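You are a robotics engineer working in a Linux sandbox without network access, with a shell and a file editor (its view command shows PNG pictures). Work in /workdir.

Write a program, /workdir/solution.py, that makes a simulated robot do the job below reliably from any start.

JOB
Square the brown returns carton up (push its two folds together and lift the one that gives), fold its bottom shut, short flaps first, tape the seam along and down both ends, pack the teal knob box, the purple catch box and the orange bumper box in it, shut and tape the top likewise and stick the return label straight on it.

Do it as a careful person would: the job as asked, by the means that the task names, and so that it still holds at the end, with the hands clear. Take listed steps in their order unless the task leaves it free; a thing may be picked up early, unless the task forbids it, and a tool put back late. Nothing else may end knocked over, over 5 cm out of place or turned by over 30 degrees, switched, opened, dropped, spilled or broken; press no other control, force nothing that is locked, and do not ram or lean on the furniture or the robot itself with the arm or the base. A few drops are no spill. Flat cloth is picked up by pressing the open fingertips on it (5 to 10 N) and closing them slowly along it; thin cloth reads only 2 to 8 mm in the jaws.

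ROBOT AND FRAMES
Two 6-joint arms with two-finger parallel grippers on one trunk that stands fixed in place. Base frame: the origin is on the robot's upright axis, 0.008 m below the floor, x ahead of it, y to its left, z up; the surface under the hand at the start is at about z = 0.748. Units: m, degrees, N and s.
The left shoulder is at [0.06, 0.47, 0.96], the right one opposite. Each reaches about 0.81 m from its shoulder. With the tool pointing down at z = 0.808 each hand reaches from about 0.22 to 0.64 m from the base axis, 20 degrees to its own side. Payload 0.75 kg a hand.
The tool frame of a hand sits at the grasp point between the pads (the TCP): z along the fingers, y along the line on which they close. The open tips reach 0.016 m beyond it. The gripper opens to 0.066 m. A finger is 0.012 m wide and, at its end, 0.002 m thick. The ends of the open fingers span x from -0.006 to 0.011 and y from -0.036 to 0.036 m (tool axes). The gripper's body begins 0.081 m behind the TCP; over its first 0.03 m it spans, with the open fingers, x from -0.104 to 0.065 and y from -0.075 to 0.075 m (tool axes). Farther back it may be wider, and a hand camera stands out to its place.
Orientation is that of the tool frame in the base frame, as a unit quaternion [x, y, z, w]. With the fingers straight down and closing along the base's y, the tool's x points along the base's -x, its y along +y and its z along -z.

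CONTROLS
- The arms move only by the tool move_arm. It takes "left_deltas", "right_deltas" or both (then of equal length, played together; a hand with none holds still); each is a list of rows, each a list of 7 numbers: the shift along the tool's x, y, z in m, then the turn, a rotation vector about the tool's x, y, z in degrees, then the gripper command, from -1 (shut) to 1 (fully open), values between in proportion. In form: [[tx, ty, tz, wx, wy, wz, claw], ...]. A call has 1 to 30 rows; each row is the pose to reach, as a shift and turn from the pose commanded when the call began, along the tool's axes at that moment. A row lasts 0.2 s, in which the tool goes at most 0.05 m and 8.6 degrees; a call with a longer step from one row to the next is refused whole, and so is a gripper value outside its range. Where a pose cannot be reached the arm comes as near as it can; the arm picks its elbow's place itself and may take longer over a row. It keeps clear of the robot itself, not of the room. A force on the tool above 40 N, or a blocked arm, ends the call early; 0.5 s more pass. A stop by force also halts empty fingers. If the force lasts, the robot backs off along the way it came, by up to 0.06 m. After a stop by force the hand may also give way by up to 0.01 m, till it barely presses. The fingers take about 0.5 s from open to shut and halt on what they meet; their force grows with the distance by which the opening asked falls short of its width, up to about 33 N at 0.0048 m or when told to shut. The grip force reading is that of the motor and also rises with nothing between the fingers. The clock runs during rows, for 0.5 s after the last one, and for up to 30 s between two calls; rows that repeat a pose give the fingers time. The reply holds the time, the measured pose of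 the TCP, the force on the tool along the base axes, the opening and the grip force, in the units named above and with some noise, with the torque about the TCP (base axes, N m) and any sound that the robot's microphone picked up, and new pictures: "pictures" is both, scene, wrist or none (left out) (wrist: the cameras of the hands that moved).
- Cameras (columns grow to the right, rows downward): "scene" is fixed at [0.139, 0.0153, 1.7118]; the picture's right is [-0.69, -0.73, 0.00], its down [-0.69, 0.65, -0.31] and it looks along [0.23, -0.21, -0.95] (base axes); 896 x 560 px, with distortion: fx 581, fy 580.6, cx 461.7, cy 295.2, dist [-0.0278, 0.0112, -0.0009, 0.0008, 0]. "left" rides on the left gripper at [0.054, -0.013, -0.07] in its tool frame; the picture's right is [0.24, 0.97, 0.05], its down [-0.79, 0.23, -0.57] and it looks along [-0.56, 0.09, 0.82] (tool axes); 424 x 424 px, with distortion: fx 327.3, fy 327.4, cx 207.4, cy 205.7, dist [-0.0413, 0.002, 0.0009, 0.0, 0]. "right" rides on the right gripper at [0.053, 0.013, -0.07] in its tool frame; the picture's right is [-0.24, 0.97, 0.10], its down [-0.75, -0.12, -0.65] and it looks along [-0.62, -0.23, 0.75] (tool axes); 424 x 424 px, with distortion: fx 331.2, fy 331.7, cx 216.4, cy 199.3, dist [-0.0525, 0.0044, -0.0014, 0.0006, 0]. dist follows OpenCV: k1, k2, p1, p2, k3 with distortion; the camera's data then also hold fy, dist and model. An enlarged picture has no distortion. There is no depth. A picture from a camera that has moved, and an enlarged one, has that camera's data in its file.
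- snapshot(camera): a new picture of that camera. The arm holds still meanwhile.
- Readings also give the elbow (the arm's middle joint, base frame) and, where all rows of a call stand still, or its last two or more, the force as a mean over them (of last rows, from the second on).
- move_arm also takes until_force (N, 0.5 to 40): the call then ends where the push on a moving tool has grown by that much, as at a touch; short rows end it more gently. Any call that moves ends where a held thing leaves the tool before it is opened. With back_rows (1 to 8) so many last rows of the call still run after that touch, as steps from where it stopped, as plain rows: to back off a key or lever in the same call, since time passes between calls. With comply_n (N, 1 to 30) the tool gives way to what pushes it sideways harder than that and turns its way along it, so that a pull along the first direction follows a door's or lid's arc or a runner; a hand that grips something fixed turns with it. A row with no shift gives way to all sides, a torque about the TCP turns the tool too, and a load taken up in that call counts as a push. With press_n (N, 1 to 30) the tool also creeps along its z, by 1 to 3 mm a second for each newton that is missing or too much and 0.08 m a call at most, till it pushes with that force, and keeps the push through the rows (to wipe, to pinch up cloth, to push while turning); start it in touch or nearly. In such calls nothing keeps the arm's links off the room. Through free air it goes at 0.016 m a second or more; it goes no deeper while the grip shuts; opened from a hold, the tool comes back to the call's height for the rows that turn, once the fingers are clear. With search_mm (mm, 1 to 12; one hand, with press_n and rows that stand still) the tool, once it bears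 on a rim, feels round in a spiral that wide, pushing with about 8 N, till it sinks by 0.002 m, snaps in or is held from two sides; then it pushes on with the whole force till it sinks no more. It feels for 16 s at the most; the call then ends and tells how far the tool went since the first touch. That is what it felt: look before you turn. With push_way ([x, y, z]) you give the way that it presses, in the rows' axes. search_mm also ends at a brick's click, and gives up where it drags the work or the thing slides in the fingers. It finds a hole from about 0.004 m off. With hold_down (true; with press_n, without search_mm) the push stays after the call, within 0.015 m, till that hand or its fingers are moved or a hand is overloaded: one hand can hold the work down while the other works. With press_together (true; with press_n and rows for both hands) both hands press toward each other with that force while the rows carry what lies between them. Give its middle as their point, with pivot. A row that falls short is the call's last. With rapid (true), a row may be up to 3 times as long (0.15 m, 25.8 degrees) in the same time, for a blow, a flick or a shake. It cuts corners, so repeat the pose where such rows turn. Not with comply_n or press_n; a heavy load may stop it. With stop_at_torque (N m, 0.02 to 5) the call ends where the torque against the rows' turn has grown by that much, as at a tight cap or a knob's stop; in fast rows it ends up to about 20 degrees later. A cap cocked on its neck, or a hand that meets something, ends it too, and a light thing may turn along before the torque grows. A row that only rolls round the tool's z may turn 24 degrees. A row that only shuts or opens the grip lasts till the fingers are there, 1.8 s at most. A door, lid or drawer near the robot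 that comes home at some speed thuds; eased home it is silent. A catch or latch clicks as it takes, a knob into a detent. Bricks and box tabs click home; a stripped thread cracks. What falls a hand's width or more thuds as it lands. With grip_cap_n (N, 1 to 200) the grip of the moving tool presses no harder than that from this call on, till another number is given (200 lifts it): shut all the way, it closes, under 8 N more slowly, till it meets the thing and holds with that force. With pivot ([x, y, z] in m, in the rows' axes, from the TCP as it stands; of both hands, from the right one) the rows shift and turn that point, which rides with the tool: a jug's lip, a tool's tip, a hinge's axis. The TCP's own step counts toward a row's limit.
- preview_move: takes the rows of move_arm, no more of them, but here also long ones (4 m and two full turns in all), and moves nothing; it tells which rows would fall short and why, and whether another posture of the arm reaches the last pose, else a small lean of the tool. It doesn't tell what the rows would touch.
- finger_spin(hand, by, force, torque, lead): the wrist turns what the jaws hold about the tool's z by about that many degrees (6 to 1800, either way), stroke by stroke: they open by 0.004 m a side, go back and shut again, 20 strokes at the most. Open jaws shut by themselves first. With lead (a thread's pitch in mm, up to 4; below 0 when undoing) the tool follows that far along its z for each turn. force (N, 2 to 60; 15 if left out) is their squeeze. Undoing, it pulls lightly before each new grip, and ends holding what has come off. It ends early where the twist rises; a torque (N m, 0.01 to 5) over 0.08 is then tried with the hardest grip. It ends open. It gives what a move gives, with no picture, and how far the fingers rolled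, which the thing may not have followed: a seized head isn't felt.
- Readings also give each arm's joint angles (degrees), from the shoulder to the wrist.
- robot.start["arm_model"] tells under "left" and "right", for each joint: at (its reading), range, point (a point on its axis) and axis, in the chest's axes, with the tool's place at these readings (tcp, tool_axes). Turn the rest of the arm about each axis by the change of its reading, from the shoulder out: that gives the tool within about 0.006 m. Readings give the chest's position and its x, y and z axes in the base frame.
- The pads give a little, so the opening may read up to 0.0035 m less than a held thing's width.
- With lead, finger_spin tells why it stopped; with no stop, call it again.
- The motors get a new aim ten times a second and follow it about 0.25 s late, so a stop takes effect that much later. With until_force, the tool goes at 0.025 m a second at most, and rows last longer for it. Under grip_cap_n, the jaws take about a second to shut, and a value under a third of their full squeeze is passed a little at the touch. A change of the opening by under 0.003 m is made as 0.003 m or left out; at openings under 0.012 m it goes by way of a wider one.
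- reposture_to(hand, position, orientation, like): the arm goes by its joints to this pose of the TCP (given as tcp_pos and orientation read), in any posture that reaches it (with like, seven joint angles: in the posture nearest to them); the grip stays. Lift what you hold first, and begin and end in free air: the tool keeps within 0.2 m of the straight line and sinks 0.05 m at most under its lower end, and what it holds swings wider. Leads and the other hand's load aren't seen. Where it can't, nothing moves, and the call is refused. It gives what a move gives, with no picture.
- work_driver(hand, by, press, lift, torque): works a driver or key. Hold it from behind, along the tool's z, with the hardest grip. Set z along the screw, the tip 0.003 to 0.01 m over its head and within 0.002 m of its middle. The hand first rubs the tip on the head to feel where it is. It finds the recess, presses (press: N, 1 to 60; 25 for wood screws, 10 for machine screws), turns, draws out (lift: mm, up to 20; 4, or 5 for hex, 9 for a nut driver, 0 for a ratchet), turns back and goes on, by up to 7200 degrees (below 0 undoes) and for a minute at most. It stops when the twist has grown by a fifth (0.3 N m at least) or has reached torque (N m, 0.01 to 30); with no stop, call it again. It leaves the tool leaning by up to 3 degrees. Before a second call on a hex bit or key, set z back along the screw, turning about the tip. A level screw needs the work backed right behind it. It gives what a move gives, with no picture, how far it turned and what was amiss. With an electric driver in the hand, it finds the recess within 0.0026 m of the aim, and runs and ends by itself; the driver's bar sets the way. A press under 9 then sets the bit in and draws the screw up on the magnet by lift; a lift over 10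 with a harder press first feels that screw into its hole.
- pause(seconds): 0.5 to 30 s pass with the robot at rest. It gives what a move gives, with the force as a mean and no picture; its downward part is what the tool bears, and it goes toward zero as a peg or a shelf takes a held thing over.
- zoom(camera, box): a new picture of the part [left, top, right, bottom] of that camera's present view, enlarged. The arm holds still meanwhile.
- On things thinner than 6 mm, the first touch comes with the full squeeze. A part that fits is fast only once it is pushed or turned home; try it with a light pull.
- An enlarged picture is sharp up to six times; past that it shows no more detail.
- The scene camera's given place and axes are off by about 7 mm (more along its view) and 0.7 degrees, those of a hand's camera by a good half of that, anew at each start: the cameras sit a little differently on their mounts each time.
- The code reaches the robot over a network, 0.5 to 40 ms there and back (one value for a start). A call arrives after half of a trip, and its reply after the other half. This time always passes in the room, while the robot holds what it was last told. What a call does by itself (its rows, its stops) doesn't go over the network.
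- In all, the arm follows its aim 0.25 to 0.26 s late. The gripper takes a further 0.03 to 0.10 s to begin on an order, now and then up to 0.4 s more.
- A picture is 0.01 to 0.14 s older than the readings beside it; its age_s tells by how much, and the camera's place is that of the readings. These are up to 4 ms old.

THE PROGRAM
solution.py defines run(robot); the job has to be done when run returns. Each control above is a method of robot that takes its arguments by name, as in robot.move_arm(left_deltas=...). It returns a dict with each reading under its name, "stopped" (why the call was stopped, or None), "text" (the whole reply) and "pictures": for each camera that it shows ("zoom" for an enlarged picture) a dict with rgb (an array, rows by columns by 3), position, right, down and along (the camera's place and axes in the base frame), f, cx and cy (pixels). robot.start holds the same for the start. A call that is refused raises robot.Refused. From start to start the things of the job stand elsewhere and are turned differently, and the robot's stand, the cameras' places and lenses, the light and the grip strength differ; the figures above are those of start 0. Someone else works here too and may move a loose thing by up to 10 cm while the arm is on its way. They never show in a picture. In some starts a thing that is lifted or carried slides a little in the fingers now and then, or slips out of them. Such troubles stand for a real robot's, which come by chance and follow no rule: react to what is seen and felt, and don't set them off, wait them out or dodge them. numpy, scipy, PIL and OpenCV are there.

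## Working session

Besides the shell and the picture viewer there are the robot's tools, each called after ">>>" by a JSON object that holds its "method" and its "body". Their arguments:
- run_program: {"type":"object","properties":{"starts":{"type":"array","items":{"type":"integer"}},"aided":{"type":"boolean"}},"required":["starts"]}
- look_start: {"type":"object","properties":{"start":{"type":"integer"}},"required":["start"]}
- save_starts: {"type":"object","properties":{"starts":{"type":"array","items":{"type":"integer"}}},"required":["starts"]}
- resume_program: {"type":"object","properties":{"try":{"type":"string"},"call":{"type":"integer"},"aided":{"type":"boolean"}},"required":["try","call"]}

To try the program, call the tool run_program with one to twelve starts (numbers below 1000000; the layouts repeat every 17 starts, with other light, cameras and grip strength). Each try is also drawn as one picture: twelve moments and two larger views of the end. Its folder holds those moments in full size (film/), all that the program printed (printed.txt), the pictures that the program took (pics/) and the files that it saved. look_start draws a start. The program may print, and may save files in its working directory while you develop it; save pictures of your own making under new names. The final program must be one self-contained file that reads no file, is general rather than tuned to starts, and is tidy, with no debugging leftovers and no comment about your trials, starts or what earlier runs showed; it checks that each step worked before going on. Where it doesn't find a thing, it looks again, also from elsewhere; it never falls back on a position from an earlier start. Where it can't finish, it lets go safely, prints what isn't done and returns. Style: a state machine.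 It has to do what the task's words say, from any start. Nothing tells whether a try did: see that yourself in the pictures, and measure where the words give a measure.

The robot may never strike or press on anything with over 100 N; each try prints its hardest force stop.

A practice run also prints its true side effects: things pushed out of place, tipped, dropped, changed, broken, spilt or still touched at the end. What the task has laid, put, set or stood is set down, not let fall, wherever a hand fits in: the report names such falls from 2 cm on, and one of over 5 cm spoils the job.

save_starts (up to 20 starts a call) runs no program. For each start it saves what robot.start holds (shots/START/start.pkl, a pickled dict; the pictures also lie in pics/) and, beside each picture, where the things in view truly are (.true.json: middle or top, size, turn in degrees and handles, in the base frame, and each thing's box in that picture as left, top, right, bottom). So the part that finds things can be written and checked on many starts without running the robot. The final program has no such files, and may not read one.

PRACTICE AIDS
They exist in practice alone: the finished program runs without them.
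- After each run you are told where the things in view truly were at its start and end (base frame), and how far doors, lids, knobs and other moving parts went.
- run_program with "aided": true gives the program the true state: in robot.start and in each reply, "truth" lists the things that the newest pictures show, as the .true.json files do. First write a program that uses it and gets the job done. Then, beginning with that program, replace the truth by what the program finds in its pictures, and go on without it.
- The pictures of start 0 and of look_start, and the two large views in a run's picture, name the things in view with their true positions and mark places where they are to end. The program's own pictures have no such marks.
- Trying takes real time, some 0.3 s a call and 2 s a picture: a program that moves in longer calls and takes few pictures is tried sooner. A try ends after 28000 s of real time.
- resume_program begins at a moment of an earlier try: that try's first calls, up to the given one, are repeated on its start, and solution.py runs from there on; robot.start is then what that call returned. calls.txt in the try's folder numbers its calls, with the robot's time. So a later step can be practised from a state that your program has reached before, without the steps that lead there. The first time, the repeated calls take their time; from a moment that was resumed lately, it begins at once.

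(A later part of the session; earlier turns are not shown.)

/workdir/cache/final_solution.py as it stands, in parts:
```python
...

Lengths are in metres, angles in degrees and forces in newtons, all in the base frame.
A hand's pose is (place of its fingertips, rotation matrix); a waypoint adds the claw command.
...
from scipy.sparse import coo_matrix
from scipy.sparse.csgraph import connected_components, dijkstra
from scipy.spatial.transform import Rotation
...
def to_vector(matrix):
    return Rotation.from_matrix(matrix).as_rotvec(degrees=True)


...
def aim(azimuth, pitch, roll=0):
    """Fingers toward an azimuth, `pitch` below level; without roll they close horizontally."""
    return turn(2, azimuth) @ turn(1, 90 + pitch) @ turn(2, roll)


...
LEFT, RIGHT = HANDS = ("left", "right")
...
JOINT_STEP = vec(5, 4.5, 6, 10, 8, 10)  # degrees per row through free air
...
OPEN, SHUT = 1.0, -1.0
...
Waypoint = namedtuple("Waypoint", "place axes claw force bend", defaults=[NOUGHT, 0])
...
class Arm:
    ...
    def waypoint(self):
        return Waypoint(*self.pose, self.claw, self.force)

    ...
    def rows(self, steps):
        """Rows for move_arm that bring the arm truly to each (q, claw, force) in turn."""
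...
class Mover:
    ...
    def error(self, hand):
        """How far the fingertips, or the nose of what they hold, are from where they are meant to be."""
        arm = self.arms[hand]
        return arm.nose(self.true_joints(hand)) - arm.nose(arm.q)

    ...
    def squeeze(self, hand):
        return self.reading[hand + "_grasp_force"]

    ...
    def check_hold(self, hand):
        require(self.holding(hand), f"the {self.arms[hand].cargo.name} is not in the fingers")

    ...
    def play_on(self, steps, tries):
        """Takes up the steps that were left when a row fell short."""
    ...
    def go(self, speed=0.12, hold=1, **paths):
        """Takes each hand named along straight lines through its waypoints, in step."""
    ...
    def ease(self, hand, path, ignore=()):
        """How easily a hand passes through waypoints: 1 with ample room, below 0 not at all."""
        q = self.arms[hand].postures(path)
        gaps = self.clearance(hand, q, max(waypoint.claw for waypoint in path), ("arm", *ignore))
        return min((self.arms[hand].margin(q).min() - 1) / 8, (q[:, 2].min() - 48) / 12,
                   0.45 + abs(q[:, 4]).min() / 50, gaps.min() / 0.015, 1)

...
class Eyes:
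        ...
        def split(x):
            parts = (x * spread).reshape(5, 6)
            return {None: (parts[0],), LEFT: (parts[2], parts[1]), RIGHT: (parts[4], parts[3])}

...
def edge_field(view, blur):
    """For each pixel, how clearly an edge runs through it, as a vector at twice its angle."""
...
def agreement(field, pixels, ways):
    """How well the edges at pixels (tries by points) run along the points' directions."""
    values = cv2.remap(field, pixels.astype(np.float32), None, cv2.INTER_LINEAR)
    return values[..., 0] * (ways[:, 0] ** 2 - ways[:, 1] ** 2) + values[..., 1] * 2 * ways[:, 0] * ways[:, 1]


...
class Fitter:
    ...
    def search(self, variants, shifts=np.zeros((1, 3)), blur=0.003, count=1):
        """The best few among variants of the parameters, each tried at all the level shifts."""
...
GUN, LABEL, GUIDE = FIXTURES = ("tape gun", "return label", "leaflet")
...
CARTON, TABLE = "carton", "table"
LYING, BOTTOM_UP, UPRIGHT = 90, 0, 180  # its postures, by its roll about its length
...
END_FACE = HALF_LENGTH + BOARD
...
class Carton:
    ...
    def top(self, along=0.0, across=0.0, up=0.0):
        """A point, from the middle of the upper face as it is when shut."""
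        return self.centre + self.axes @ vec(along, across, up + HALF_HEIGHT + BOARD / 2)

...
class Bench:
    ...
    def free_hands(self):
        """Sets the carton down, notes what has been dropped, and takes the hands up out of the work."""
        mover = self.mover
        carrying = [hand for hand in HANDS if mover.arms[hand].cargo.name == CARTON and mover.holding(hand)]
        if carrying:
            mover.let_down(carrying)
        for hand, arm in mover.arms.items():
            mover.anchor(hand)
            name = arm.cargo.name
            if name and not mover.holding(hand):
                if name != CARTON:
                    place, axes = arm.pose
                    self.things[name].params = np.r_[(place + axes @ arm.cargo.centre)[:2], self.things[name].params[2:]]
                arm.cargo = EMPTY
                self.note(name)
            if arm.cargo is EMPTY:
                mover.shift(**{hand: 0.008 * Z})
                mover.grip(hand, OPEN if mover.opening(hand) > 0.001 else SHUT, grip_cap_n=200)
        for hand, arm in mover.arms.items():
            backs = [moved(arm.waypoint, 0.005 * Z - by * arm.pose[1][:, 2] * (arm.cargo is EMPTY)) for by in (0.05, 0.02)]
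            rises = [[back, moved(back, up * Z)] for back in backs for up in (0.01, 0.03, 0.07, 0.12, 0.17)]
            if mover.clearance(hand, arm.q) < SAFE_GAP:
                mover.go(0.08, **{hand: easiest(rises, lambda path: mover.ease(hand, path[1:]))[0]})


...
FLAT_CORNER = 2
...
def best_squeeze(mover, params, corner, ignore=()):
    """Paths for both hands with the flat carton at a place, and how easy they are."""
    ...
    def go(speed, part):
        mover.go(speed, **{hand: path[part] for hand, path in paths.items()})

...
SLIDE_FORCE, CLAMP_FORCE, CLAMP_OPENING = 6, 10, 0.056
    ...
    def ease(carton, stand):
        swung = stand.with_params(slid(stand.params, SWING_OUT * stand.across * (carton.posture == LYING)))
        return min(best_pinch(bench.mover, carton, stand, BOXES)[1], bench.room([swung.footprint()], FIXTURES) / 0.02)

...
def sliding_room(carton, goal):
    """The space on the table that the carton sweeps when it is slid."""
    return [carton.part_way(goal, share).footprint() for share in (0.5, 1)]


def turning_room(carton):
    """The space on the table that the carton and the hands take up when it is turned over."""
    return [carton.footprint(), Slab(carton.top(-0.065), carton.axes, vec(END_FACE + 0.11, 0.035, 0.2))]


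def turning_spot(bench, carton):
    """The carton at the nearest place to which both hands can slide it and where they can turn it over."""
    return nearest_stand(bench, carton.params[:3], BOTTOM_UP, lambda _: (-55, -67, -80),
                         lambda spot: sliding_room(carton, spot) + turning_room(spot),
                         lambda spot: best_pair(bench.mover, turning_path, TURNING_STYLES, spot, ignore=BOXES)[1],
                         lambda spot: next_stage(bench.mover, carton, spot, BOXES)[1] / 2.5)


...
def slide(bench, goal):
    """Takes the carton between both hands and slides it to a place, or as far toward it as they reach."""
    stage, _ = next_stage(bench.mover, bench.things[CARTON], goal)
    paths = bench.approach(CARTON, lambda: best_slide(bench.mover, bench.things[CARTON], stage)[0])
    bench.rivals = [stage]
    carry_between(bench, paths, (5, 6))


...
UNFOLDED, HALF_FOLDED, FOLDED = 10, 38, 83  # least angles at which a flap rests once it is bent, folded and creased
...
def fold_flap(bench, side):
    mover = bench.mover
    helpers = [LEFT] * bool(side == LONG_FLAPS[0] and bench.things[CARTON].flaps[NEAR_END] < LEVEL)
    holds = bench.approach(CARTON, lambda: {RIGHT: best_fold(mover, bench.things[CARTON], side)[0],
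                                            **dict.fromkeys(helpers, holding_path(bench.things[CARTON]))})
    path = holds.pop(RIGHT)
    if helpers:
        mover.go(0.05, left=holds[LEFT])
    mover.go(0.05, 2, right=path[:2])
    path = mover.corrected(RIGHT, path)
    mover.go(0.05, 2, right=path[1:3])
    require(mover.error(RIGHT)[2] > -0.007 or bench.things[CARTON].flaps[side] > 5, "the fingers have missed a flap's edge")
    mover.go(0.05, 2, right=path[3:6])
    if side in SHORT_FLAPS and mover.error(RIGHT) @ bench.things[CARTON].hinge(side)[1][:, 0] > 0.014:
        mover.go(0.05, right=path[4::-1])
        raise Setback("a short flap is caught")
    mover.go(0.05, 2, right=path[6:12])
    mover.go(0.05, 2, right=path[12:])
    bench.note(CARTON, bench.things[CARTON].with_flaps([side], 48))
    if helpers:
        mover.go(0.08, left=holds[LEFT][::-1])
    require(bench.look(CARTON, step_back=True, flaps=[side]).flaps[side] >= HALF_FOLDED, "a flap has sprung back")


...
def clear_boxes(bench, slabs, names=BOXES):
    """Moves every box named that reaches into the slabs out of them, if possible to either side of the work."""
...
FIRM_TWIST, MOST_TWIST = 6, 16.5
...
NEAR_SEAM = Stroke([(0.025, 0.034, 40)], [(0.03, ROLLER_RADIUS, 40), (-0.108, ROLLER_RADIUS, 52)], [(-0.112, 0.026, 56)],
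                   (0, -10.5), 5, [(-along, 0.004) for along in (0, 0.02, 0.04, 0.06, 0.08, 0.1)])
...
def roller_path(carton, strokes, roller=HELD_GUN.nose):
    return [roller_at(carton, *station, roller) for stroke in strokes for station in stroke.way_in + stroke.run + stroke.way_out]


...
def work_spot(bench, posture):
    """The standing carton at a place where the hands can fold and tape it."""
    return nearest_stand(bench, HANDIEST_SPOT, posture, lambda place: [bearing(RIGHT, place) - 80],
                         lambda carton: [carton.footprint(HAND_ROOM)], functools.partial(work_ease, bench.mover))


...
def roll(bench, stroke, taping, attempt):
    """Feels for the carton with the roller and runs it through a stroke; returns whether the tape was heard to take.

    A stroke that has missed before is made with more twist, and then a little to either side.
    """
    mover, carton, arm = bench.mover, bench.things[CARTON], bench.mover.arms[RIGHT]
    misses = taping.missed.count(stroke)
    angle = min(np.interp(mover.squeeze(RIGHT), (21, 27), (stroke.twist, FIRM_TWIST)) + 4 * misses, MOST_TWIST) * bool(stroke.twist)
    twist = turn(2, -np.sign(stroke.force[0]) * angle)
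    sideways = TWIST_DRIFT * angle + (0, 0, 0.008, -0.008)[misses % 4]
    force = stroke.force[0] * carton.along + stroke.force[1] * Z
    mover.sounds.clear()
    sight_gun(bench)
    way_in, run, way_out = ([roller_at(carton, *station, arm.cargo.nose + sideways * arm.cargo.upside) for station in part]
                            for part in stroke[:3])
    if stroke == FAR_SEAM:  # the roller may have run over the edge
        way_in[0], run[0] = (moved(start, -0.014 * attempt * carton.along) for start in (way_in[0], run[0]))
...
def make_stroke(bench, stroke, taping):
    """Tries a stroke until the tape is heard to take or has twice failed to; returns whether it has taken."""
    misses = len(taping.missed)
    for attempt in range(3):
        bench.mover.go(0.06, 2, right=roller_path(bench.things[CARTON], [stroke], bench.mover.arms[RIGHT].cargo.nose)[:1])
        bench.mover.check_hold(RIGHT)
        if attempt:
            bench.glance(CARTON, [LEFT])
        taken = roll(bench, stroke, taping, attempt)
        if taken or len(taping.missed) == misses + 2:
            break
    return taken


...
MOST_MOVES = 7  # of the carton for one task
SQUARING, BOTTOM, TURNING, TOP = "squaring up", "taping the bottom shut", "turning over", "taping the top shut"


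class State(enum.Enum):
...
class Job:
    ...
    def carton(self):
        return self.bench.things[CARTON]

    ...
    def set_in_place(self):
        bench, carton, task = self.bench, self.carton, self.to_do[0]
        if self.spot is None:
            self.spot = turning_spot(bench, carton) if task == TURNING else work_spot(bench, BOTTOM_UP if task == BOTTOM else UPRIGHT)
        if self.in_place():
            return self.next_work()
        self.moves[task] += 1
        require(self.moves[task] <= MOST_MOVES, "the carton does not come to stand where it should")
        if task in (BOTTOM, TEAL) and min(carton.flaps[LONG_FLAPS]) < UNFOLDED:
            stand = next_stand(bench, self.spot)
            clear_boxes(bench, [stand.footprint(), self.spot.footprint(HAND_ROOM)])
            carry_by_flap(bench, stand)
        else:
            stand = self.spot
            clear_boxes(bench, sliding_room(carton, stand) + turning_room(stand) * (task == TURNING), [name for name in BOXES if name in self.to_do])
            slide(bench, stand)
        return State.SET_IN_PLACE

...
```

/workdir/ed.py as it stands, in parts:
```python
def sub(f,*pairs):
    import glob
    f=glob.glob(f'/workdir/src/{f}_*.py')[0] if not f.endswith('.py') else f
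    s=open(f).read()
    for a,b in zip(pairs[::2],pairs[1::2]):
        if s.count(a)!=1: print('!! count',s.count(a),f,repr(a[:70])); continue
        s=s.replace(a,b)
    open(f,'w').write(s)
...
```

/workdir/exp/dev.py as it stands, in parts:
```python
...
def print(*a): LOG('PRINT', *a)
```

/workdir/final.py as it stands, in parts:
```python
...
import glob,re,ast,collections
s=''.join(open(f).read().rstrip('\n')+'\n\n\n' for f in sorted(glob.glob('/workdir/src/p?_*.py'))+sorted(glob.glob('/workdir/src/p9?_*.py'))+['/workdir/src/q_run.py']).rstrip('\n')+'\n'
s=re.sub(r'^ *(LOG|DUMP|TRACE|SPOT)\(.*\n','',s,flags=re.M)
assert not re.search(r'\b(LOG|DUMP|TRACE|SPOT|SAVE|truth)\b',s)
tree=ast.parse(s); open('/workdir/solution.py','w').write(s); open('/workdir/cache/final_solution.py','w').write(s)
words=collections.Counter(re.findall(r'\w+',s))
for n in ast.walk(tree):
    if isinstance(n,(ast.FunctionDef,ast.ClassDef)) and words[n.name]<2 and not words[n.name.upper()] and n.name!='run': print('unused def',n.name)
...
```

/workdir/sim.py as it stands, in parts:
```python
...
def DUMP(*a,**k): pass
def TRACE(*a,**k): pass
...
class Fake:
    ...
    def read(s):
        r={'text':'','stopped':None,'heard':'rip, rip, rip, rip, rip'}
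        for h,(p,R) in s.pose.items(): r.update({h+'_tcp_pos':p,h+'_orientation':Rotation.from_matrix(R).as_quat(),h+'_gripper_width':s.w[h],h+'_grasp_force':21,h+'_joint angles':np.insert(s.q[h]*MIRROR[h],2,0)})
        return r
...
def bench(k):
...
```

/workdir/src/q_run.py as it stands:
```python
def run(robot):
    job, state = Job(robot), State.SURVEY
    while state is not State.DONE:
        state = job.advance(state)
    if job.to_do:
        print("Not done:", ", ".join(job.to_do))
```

```bash
cd /workdir && cat > _e.py <<'E'
from ed import *
sub('p1','connected_components, dijkstra','connected_components')
sub('p9','''    angle = min(np.interp(mover.squeeze(RIGHT), (21, 27), (stroke.twist, FIRM_TWIST)) + 4 * misses, MOST_TWIST) * bool(stroke.twist)
''','''    angle = np.interp(mover.squeeze(RIGHT), (21, 27), (stroke.twist, FIRM_TWIST))
    angle = min(angle + 4 * misses, MOST_TWIST) if stroke.twist else 0
''')
sub('p9c','''            self.spot = turning_spot(bench, carton) if task == TURNING else work_spot(bench, BOTTOM_UP if task == BOTTOM else UPRIGHT)
''','''            posture = BOTTOM_UP if task == BOTTOM else UPRIGHT
            self.spot = turning_spot(bench, carton) if task == TURNING else work_spot(bench, posture)
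''','''            stand = self.spot
            clear_boxes(bench, sliding_room(carton, stand) + turning_room(stand) * (task == TURNING), [name for name in BOXES if name in self.to_do])
            slide(bench, stand)
''','''            room = sliding_room(carton, self.spot) + turning_room(self.spot) * (task == TURNING)
            clear_boxes(bench, room, [name for name in BOXES if name in self.to_do])
            slide(bench, self.spot)
''')
sub('p7','''    mover.go(0.05, 2, right=path[6:12])
    TRACE(mover, bench, True, bench.things[CARTON].top())
    mover.go(0.05, 2, right=path[12:])
    TRACE(mover, bench, True, bench.things[CARTON].top())
''','''    mover.go(0.05, 2, right=path[6:12])
    TRACE(mover, bench, True, bench.things[CARTON].top())
    mover.go(0.05, 2, right=path[12:])
''')
E
./B DONE; cat > wrap.py <<'E'
import glob,ast,io,tokenize,re
for f in sorted(glob.glob('/workdir/src/p[0-9]*.py')):
    s0=s=open(f).read(); skip=set()
    while True:
        L=s.split('\n'); long=[i for i,l in enumerate(L) if len(l)>120 and l not in skip and not re.match(r' *(LOG|DUMP|TRACE)\(',l)]
        if not long: break
        i=long[0]; l=L[i]; stack=[]; cands=[]; prev=None
        for t in tokenize.generate_tokens(io.StringIO(s).readline):
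            if t.start[0]>i+1: break
            if t.start[0]==i+1 and stack and t.type not in (tokenize.NL,tokenize.COMMENT) and l[:t.start[1]].strip():
                pen=0 if t.string=='for' else 0.2 if prev.string==',' else 0.5 if t.string in('if','and','or','else') else 0.9 if t.string in '+-' and l[t.end[1]]==' ' else None
                a,b=l[:t.start[1]].rstrip(),' '*stack[-1]+l[t.start[1]:]
                if pen is not None and len(a)<=120 and len(b)<=120 and not re.search(r'\bfor [\w, *]*$',a): cands.append((len(stack)+pen+stack[-1]/40+(len(b.strip())<12)*0.3-len(a)/1000,a,b))
            if t.string in ('(','[','{') and t.type==tokenize.OP: stack.append(t.end[1])
            if t.string in (')',']','}') and t.type==tokenize.OP: stack.pop()
            prev=t
        if cands and len(min(cands)[2])-len(min(cands)[2].lstrip())<=52: L[i:i+1]=min(cands)[1:]; s='\n'.join(L)
        else: skip.add(l); print(f[13:16],l)
    assert ast.dump(ast.parse(s))==ast.dump(ast.parse(s0)); open(f,'w').write(s)
E
cp -r src cache/src_before_wrap; python3 wrap.py
```

```text
built
p2_         Where the wrist is within so many degrees of `straight`, it bends on through instead of the forearm rolling round.
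p2_                     orientation=list(self.reading[hand + "_orientation"]), like=list(self.reading[hand + "_joint angles"]))
p6_     """The first choice that is easy by all ratings, else the first whose worst rating is about the best; with that rating."""
p6_                 return 2 * hidden + 3 * slant + abs((q - arm.q) / JOINT_STEP).max() / 60 - self.mover.ease(hand, [waypoint])
p6_                     self.things[name].params = np.r_[(place + axes @ arm.cargo.centre)[:2], self.things[name].params[2:]]
p8_     """The held box in the carton: the first two lie across its floor, `aside` of the middle, the third on top of them."""
p9_ TWIST_CREEP, TWIST_DRIFT = 0.00065, 0.00055  # per degree of twist: how far the hanging gun slides on and its roller goes aside
p9b     """The label's parameters in the latest views, if they show it hanging over its place on the carton, or lying there."""
```

```bash
cd /workdir && cat > _e.py <<'E'
from ed import *
sub('p1','''Lengths are in metres''','''The arms first look at the table from all round, which calibrates their joints and the cameras.
Things are found by fitting their outlines to the pictures, and are looked at again just before
a hand goes for them. The soft joints are made to exert a force by aiming them beyond their goal.
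The state machine, `Job`, is at the end of the file.

Lengths are in metres''')
sub('p2','''        Where the wrist is within so many degrees of `straight`, it bends on through instead of the forearm rolling round.''','''        Within so many degrees of `straight`, the wrist bends on through instead of the forearm rolling round.''',
'''                    orientation=list(self.reading[hand + "_orientation"]), like=list(self.reading[hand + "_joint angles"]))''','''                    orientation=list(self.reading[hand + "_orientation"]),
                    like=list(self.reading[hand + "_joint angles"]))''')
sub('p6','''"""The first choice that is easy by all ratings, else the first whose worst rating is about the best; with that rating."""''','''"""The first choice that is easy by all ratings, else the first that is about the easiest; and its worst rating."""''',
'''                return 2 * hidden + 3 * slant + abs((q - arm.q) / JOINT_STEP).max() / 60 - self.mover.ease(hand, [waypoint])''','''                rows = abs((q - arm.q) / JOINT_STEP).max()
                return 2 * hidden + 3 * slant + rows / 60 - self.mover.ease(hand, [waypoint])''',
'''                    place, axes = arm.pose
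                    self.things[name].params = np.r_[(place + axes @ arm.cargo.centre)[:2], self.things[name].params[2:]]''','''                    (place, axes), thing = arm.pose, self.things[name]
                    thing.params = np.r_[(place + axes @ arm.cargo.centre)[:2], thing.params[2:]]''')
sub('p8','''the first two lie across its floor, `aside` of the middle, the third on top of them."""''','''the first two lie across its floor, `aside` of the middle, the third on them."""''')
sub('p9','''TWIST_CREEP, TWIST_DRIFT = 0.00065, 0.00055  # per degree of twist: how far the hanging gun slides on and its roller goes aside''','''TWIST_CREEP = 0.00065  # how far the hanging gun slides on for each degree of twist
TWIST_DRIFT = 0.00055  # how far its roller goes aside for each''')
sub('p9b','''"""The label's parameters in the latest views, if they show it hanging over its place on the carton, or lying there."""''','''"""The label's parameters, if the latest views show it hanging over its place on the carton, or lying there."""''')
sub('p9c','''"taping the top shut"
''','''"taping the top shut"
WORDING = {LABEL: f"sticking the {LABEL} on straight", **{name: f"packing the {name}" for name in BOXES}}
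''')
sub('/workdir/src/q_run.py','''", ".join(job.to_do))''','''", ".join(WORDING.get(task, task) for task in job.to_do))''')
E
./B DONE; python3 wrap.py; diff -r cache/src_before_wrap src | grep '^>' | cut -c3- | head -150; python3 final.py; ./DRY "[0,6]"
```

```text
built
The arms first look at the table from all round, which calibrates their joints and the cameras.
Things are found by fitting their outlines to the pictures, and are looked at again just before
a hand goes for them. The soft joints are made to exert a force by aiming them beyond their goal.
The state machine, `Job`, is at the end of the file.

        Within so many degrees of `straight`, the wrist bends on through instead of the forearm rolling round.
            rows.append([float(v)
                         for v in (*(place - origin) @ origin_axes, *to_vector(origin_axes.T @ axes), self.claw)])
                    orientation=list(self.reading[hand + "_orientation"]),
                    like=list(self.reading[hand + "_joint angles"]))
                return self.play_on({hand: s[min(first + int(short[1]), length - 1):] for hand, s in steps.items()},
                                    tries - 1)
        if tries and all(rows_apart(self.arms[hand].q, s[0][0]) < 8 or abs(s[0][0][4]) < 15
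                         for hand, s in steps.items()):
                score += agreement(edge_field(view, blur * scale), pixels,
                                   ways[thin]).mean(1) * len(ways) * scale ** 0.5
            other = max((fitter.locate([guess], leeway, 0.02) for guess in self.guesses(views, table, others)),
                        key=fitter.support)
        Thing(GUIDE, rigid(sheet_outline(LEAFLET, (12, 40))), 0.002, np.arange(-25, 26, 1.2), enough=0.24,
              least_x=0.45),
                parts.append(slab_outline(Slab(hinge - (2 * height + FLAP / 2) * axes[:, 2], axes, flap),
                                          (0, count, 4)))
        return {"corners": range(15, 125,
                                 5)} if self.posture == LYING else {"flaps": np.flatnonzero(self.flaps < FOLDED)}
        fit = settled(fitter.locate(starts, leeway, 0.024, (-3, 0, 3)) if corners
                      else fitter.refine(self.params, leeway))
        for radius, turns, step in ((0.01, (-3, 0, 3), 0.003), (0.03, (-8, -4, 0, 4, 8), 0.005),
                                    (0.14, range(-36, 37, 4), 0.008)):
    """The first choice that is easy by all ratings, else the first that is about the easiest; and its worst rating."""
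                rows = abs((q - arm.q) / JOINT_STEP).max()
                return 2 * hidden + 3 * slant + rows / 60 - self.mover.ease(hand, [waypoint])
                choices.append(Waypoint(target - distance * aim(azimuth, pitch)[:, 2] - axes @ CAMERA_PLACE,
                                        axes, OPEN))
        carton, support = max((guess.sighted(views, others, **guess.looseness) for guess in guesses),
                              key=lambda fit: fit[1])
                    (place, axes), thing = arm.pose, self.things[name]
                    thing.params = np.r_[(place + axes @ arm.cargo.centre)[:2], thing.params[2:]]
            backs = [moved(arm.waypoint, 0.005 * Z - by * arm.pose[1][:, 2] * (arm.cargo is EMPTY))
                     for by in (0.05, 0.02)]
            path.append(Waypoint(place, aim(params[2] + swing, pitch, -90), SHUT,
                                 0.35 * push * (1, 1, 0) - min(1.5 * force, 7) * Z))
    (paths,
     ease), (free_paths, free_ease) = (best_squeeze(mover, params, FLAT_CORNER, ignore) for ignore in ((), BOXES))
            + [Slab(centre, axes, np.full(3, radius))
               for centre, radius in balls if centre[2] - radius < origin[2] + 0.05])
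        tube, standing = (Carton(posture, np.r_[slid(params, by)[:4], 90, 0, 0, 0, 0])
                          for posture in (LYING, BOTTOM_UP))
                Waypoint(place + by, down.axes, OPEN, 3 * unit(by) - 8 * Z), moved(down, by),
                moved(down, by + 0.06 * Z)]
        mover.go(0.05, right=[*(moved(paths[RIGHT][2], up * Z - 0.005 * inward) for up in (0, 0.02)),
                              moved(press, 0.02 * Z), press])
WALL_STYLES = {LEFT: [(azimuth, pitch, sense) for pitch in (50, 30, 15) for azimuth in (-60, -85, -40)
                      for sense in (1, -1)],
               RIGHT: [(azimuth, pitch, sense) for pitch in (35, 45, 25, 60) for azimuth in (90, 115)
                       for sense in (1, -1)]}
    (hand, path), ease = easiest(((hand, pinch_path(carton, goal, *style, side))
                                  for hand, *style in PINCH_STYLES for side in sides),
    return min((carton.centre[0] - bench.edge - 0.08) / 0.04,
               (back - SHOULDER_PLATE.centre - SHOULDER_PLATE.half)[0] / 0.02,
                            functools.partial(standing_ease, bench),
                            lambda carton: bench.box_ease(room(carton)), *eases)
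    return Waypoint(*fingers_on(centre - (depth + 0.002) * inward, inward, aim(azimuth, pitch)[:, 2], sense), SHUT,
                    force * inward)
            point = foot + height * Z - (END_FACE
                                         + 0.002) * carton.along + CLAMP_OPENING / 2 * (Z + aim(carton.yaw, dip)[:, 0])
    paths = bench.approach(CARTON,
                           lambda: best_pair(bench.mover, turning_path, TURNING_STYLES, bench.things[CARTON])[0])
SPREADING_STYLES = {LEFT: [(azimuth, pitch) for pitch in (45, 35, 30) for azimuth in (0, -12)],
                    RIGHT: [(90, 62), (0, 90)]}
    inside, bent = (Waypoint(foot + axes @ turn(1, -angle) @ vec(-gap, 0, FLAP - 0.014), fingers, SHUT,
                             force * axes[:, 0])
    require(mover.error(RIGHT)[2] > -0.007 or bench.things[CARTON].flaps[side] > 5,
            "the fingers have missed a flap's edge")
    paths = bench.approach(CARTON,
                           lambda: best_pair(bench.mover, spreading_path, SPREADING_STYLES, bench.things[CARTON])[0])
    """The held box in the carton: the first two lie across its floor, `aside` of the middle, the third on them."""
    along, up = {TEAL: (PACKED_END - teal[1], 0.003),
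                 PURPLE: (PACKED_END - 2 * teal[1] - FINGER_ROOM - purple[1], 0.007),
TWIST_CREEP = 0.00065  # how far the hanging gun slides on for each degree of twist
TWIST_DRIFT = 0.00055  # how far its roller goes aside for each
HELD_GUN = Cargo(GUN, 2 * GUN_HANDLE.half[1], GUN_WEIGHT,
                 np.c_[(GUN_BALLS[:, :3] - GUN_HANG) @ GUN_IN_HAND.T, GUN_BALLS[:, 3]],
                    [(WALL - 0.003, -TAPE_DOWN, 0), (WALL - 0.003, -0.006, 2)],
                    [(WALL + 0.005, 0, 3), (WALL, 0.032, 6)],
NEAR_SEAM = Stroke([(0.025, 0.034, 40)], [(0.03, ROLLER_RADIUS, 40), (-0.108, ROLLER_RADIUS, 52)],
                   [(-0.112, 0.026, 56)],
    return [roller_at(carton, *station, roller)
            for stroke in strokes for station in stroke.way_in + stroke.run + stroke.way_out]
    fitter = Fitter(lambda params: assemble([GUN_SHAPE], *pose(params)), list(map(bench.eyes.correct, views)),
                    bench.others())
        down = Waypoint(carton.top(-0.02, 0.052, 0.005), aim(carton.yaw - swing, pitch, -90), SHUT,
                        -11 * Z - carton.along)
    way_in, run, way_out = ([roller_at(carton, *station, arm.cargo.nose + sideways * arm.cargo.upside)
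                             for station in part]
        mover.go(speed,
                 right=[Waypoint(waypoint.place + off, waypoint.axes @ twist, SHUT, force) for waypoint in waypoints])
        if not (-0.021 if stroke == NEAR_SEAM
                else -0.012) < above < 0.021:  # it has missed its place, or the carton has slid
        miss = (-0.7 * above if stroke.twist
                else error[2] + 0.003) * Z - 0.6 * (error + off) @ carton.across * carton.across
        bench.mover.go(0.06, 2,
                       right=roller_path(bench.things[CARTON], [stroke], bench.mover.arms[RIGHT].cargo.nose)[:1])
        bare = [index for index, stroke in enumerate(STROKES) if taping.taken.count(stroke) < 2
                for along, up in stroke.spots
    """The label's parameters, if the latest views show it hanging over its place on the carton, or lying there."""
            moved(grip, 0.125 * Z - 0.03 * axes[:, 0])._replace(claw=SHUT),
            over._replace(axes=turn(2, swing) @ over.axes)]
    low = Waypoint(label_hold(carton, 0.022).place + turned @ (held.place - pose_of(hanging)[0]) * (1, 1, 0),
                   turned @ held.axes, SHUT)
WORDING = {LABEL: f"sticking the {LABEL} on straight", **{name: f"packing the {name}" for name in BOXES}}
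        print("Not done:", ", ".join(WORDING.get(task, task) for task in job.to_do))
unused local search score
2887 lines; over 130: []

 0  1032 cpu 15 
 6 reach right [ -14.692 -17.259 154.417 -174.872 -23.021 169.764] 7 8 reach right [ -14.692 -17.259 154.417 -174.872 -23.021 169.764] 7 8  1048 cpu 16 
```

```bash
cd /workdir && cat > _e.py <<'E'
from ed import *
sub('p2','''            rows.append([float(v)
                         for v in (*(place - origin) @ origin_axes, *to_vector(origin_axes.T @ axes), self.claw)])''','''            rows.append(np.r_[(place - origin) @ origin_axes, to_vector(origin_axes.T @ axes), self.claw].tolist())''',
'''                return self.play_on({hand: s[min(first + int(short[1]), length - 1):] for hand, s in steps.items()},
                                    tries - 1)''','''                done = min(first + int(short[1]), length - 1)
                return self.play_on({hand: s[done:] for hand, s in steps.items()}, tries - 1)''')
sub('p4','''                score += agreement(edge_field(view, blur * scale), pixels,
                                   ways[thin]).mean(1) * len(ways) * scale ** 0.5''','''                weight = len(ways) * scale ** 0.5
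                score += weight * agreement(edge_field(view, blur * scale), pixels, ways[thin]).mean(1)''')
sub('p6','''        return {"corners": range(15, 125,
                                 5)} if self.posture == LYING else {"flaps": np.flatnonzero(self.flaps < FOLDED)}''','''        if self.posture == LYING:
            return {"corners": range(15, 125, 5)}
        return {"flaps": np.flatnonzero(self.flaps < FOLDED)}''')
sub('p7','''    (paths,
     ease), (free_paths, free_ease) = (best_squeeze(mover, params, FLAT_CORNER, ignore) for ignore in ((), BOXES))''','''    paths, ease = best_squeeze(mover, params, FLAT_CORNER)
    free_paths, free_ease = best_squeeze(mover, params, FLAT_CORNER, BOXES)''',
'''            point = foot + height * Z - (END_FACE
                                         + 0.002) * carton.along + CLAMP_OPENING / 2 * (Z + aim(carton.yaw, dip)[:, 0])''','''            point = foot + height * Z - (END_FACE + 0.002) * carton.along
            point += CLAMP_OPENING / 2 * (Z + aim(carton.yaw, dip)[:, 0])''')
sub('p9','''        if not (-0.021 if stroke == NEAR_SEAM
                else -0.012) < above < 0.021:  # it has missed its place, or the carton has slid''','''        lowest = -0.021 if stroke == NEAR_SEAM else -0.012
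        if not lowest < above < 0.021:  # it has missed its place, or the carton has slid''',
'''        miss = (-0.7 * above if stroke.twist
                else error[2] + 0.003) * Z - 0.6 * (error + off) @ carton.across * carton.across''','''        rise = -0.7 * above if stroke.twist else error[2] + 0.003
        miss = rise * Z - 0.6 * (error + off) @ carton.across * carton.across''',
'''        mover.go(speed,
                 right=[Waypoint(waypoint.place + off, waypoint.axes @ twist, SHUT, force) for waypoint in waypoints])''','''        mover.go(speed, right=[Waypoint(each.place + off, each.axes @ twist, SHUT, force) for each in waypoints])''',
'''    misses = len(taping.missed)
    for attempt in range(3):
        bench.mover.go(0.06, 2,
                       right=roller_path(bench.things[CARTON], [stroke], bench.mover.arms[RIGHT].cargo.nose)[:1])
        bench.mover.check_hold(RIGHT)''','''    mover, misses = bench.mover, len(taping.missed)
    for attempt in range(3):
        mover.go(0.06, 2, right=roller_path(bench.things[CARTON], [stroke], mover.arms[RIGHT].cargo.nose)[:1])
        mover.check_hold(RIGHT)''')
E
./B DONE; python3 wrap.py; ./DRY "[3]"; python3 final.py
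```

```text
built

 3  1111 cpu 25 
unused local search score
2885 lines; over 130: []
```

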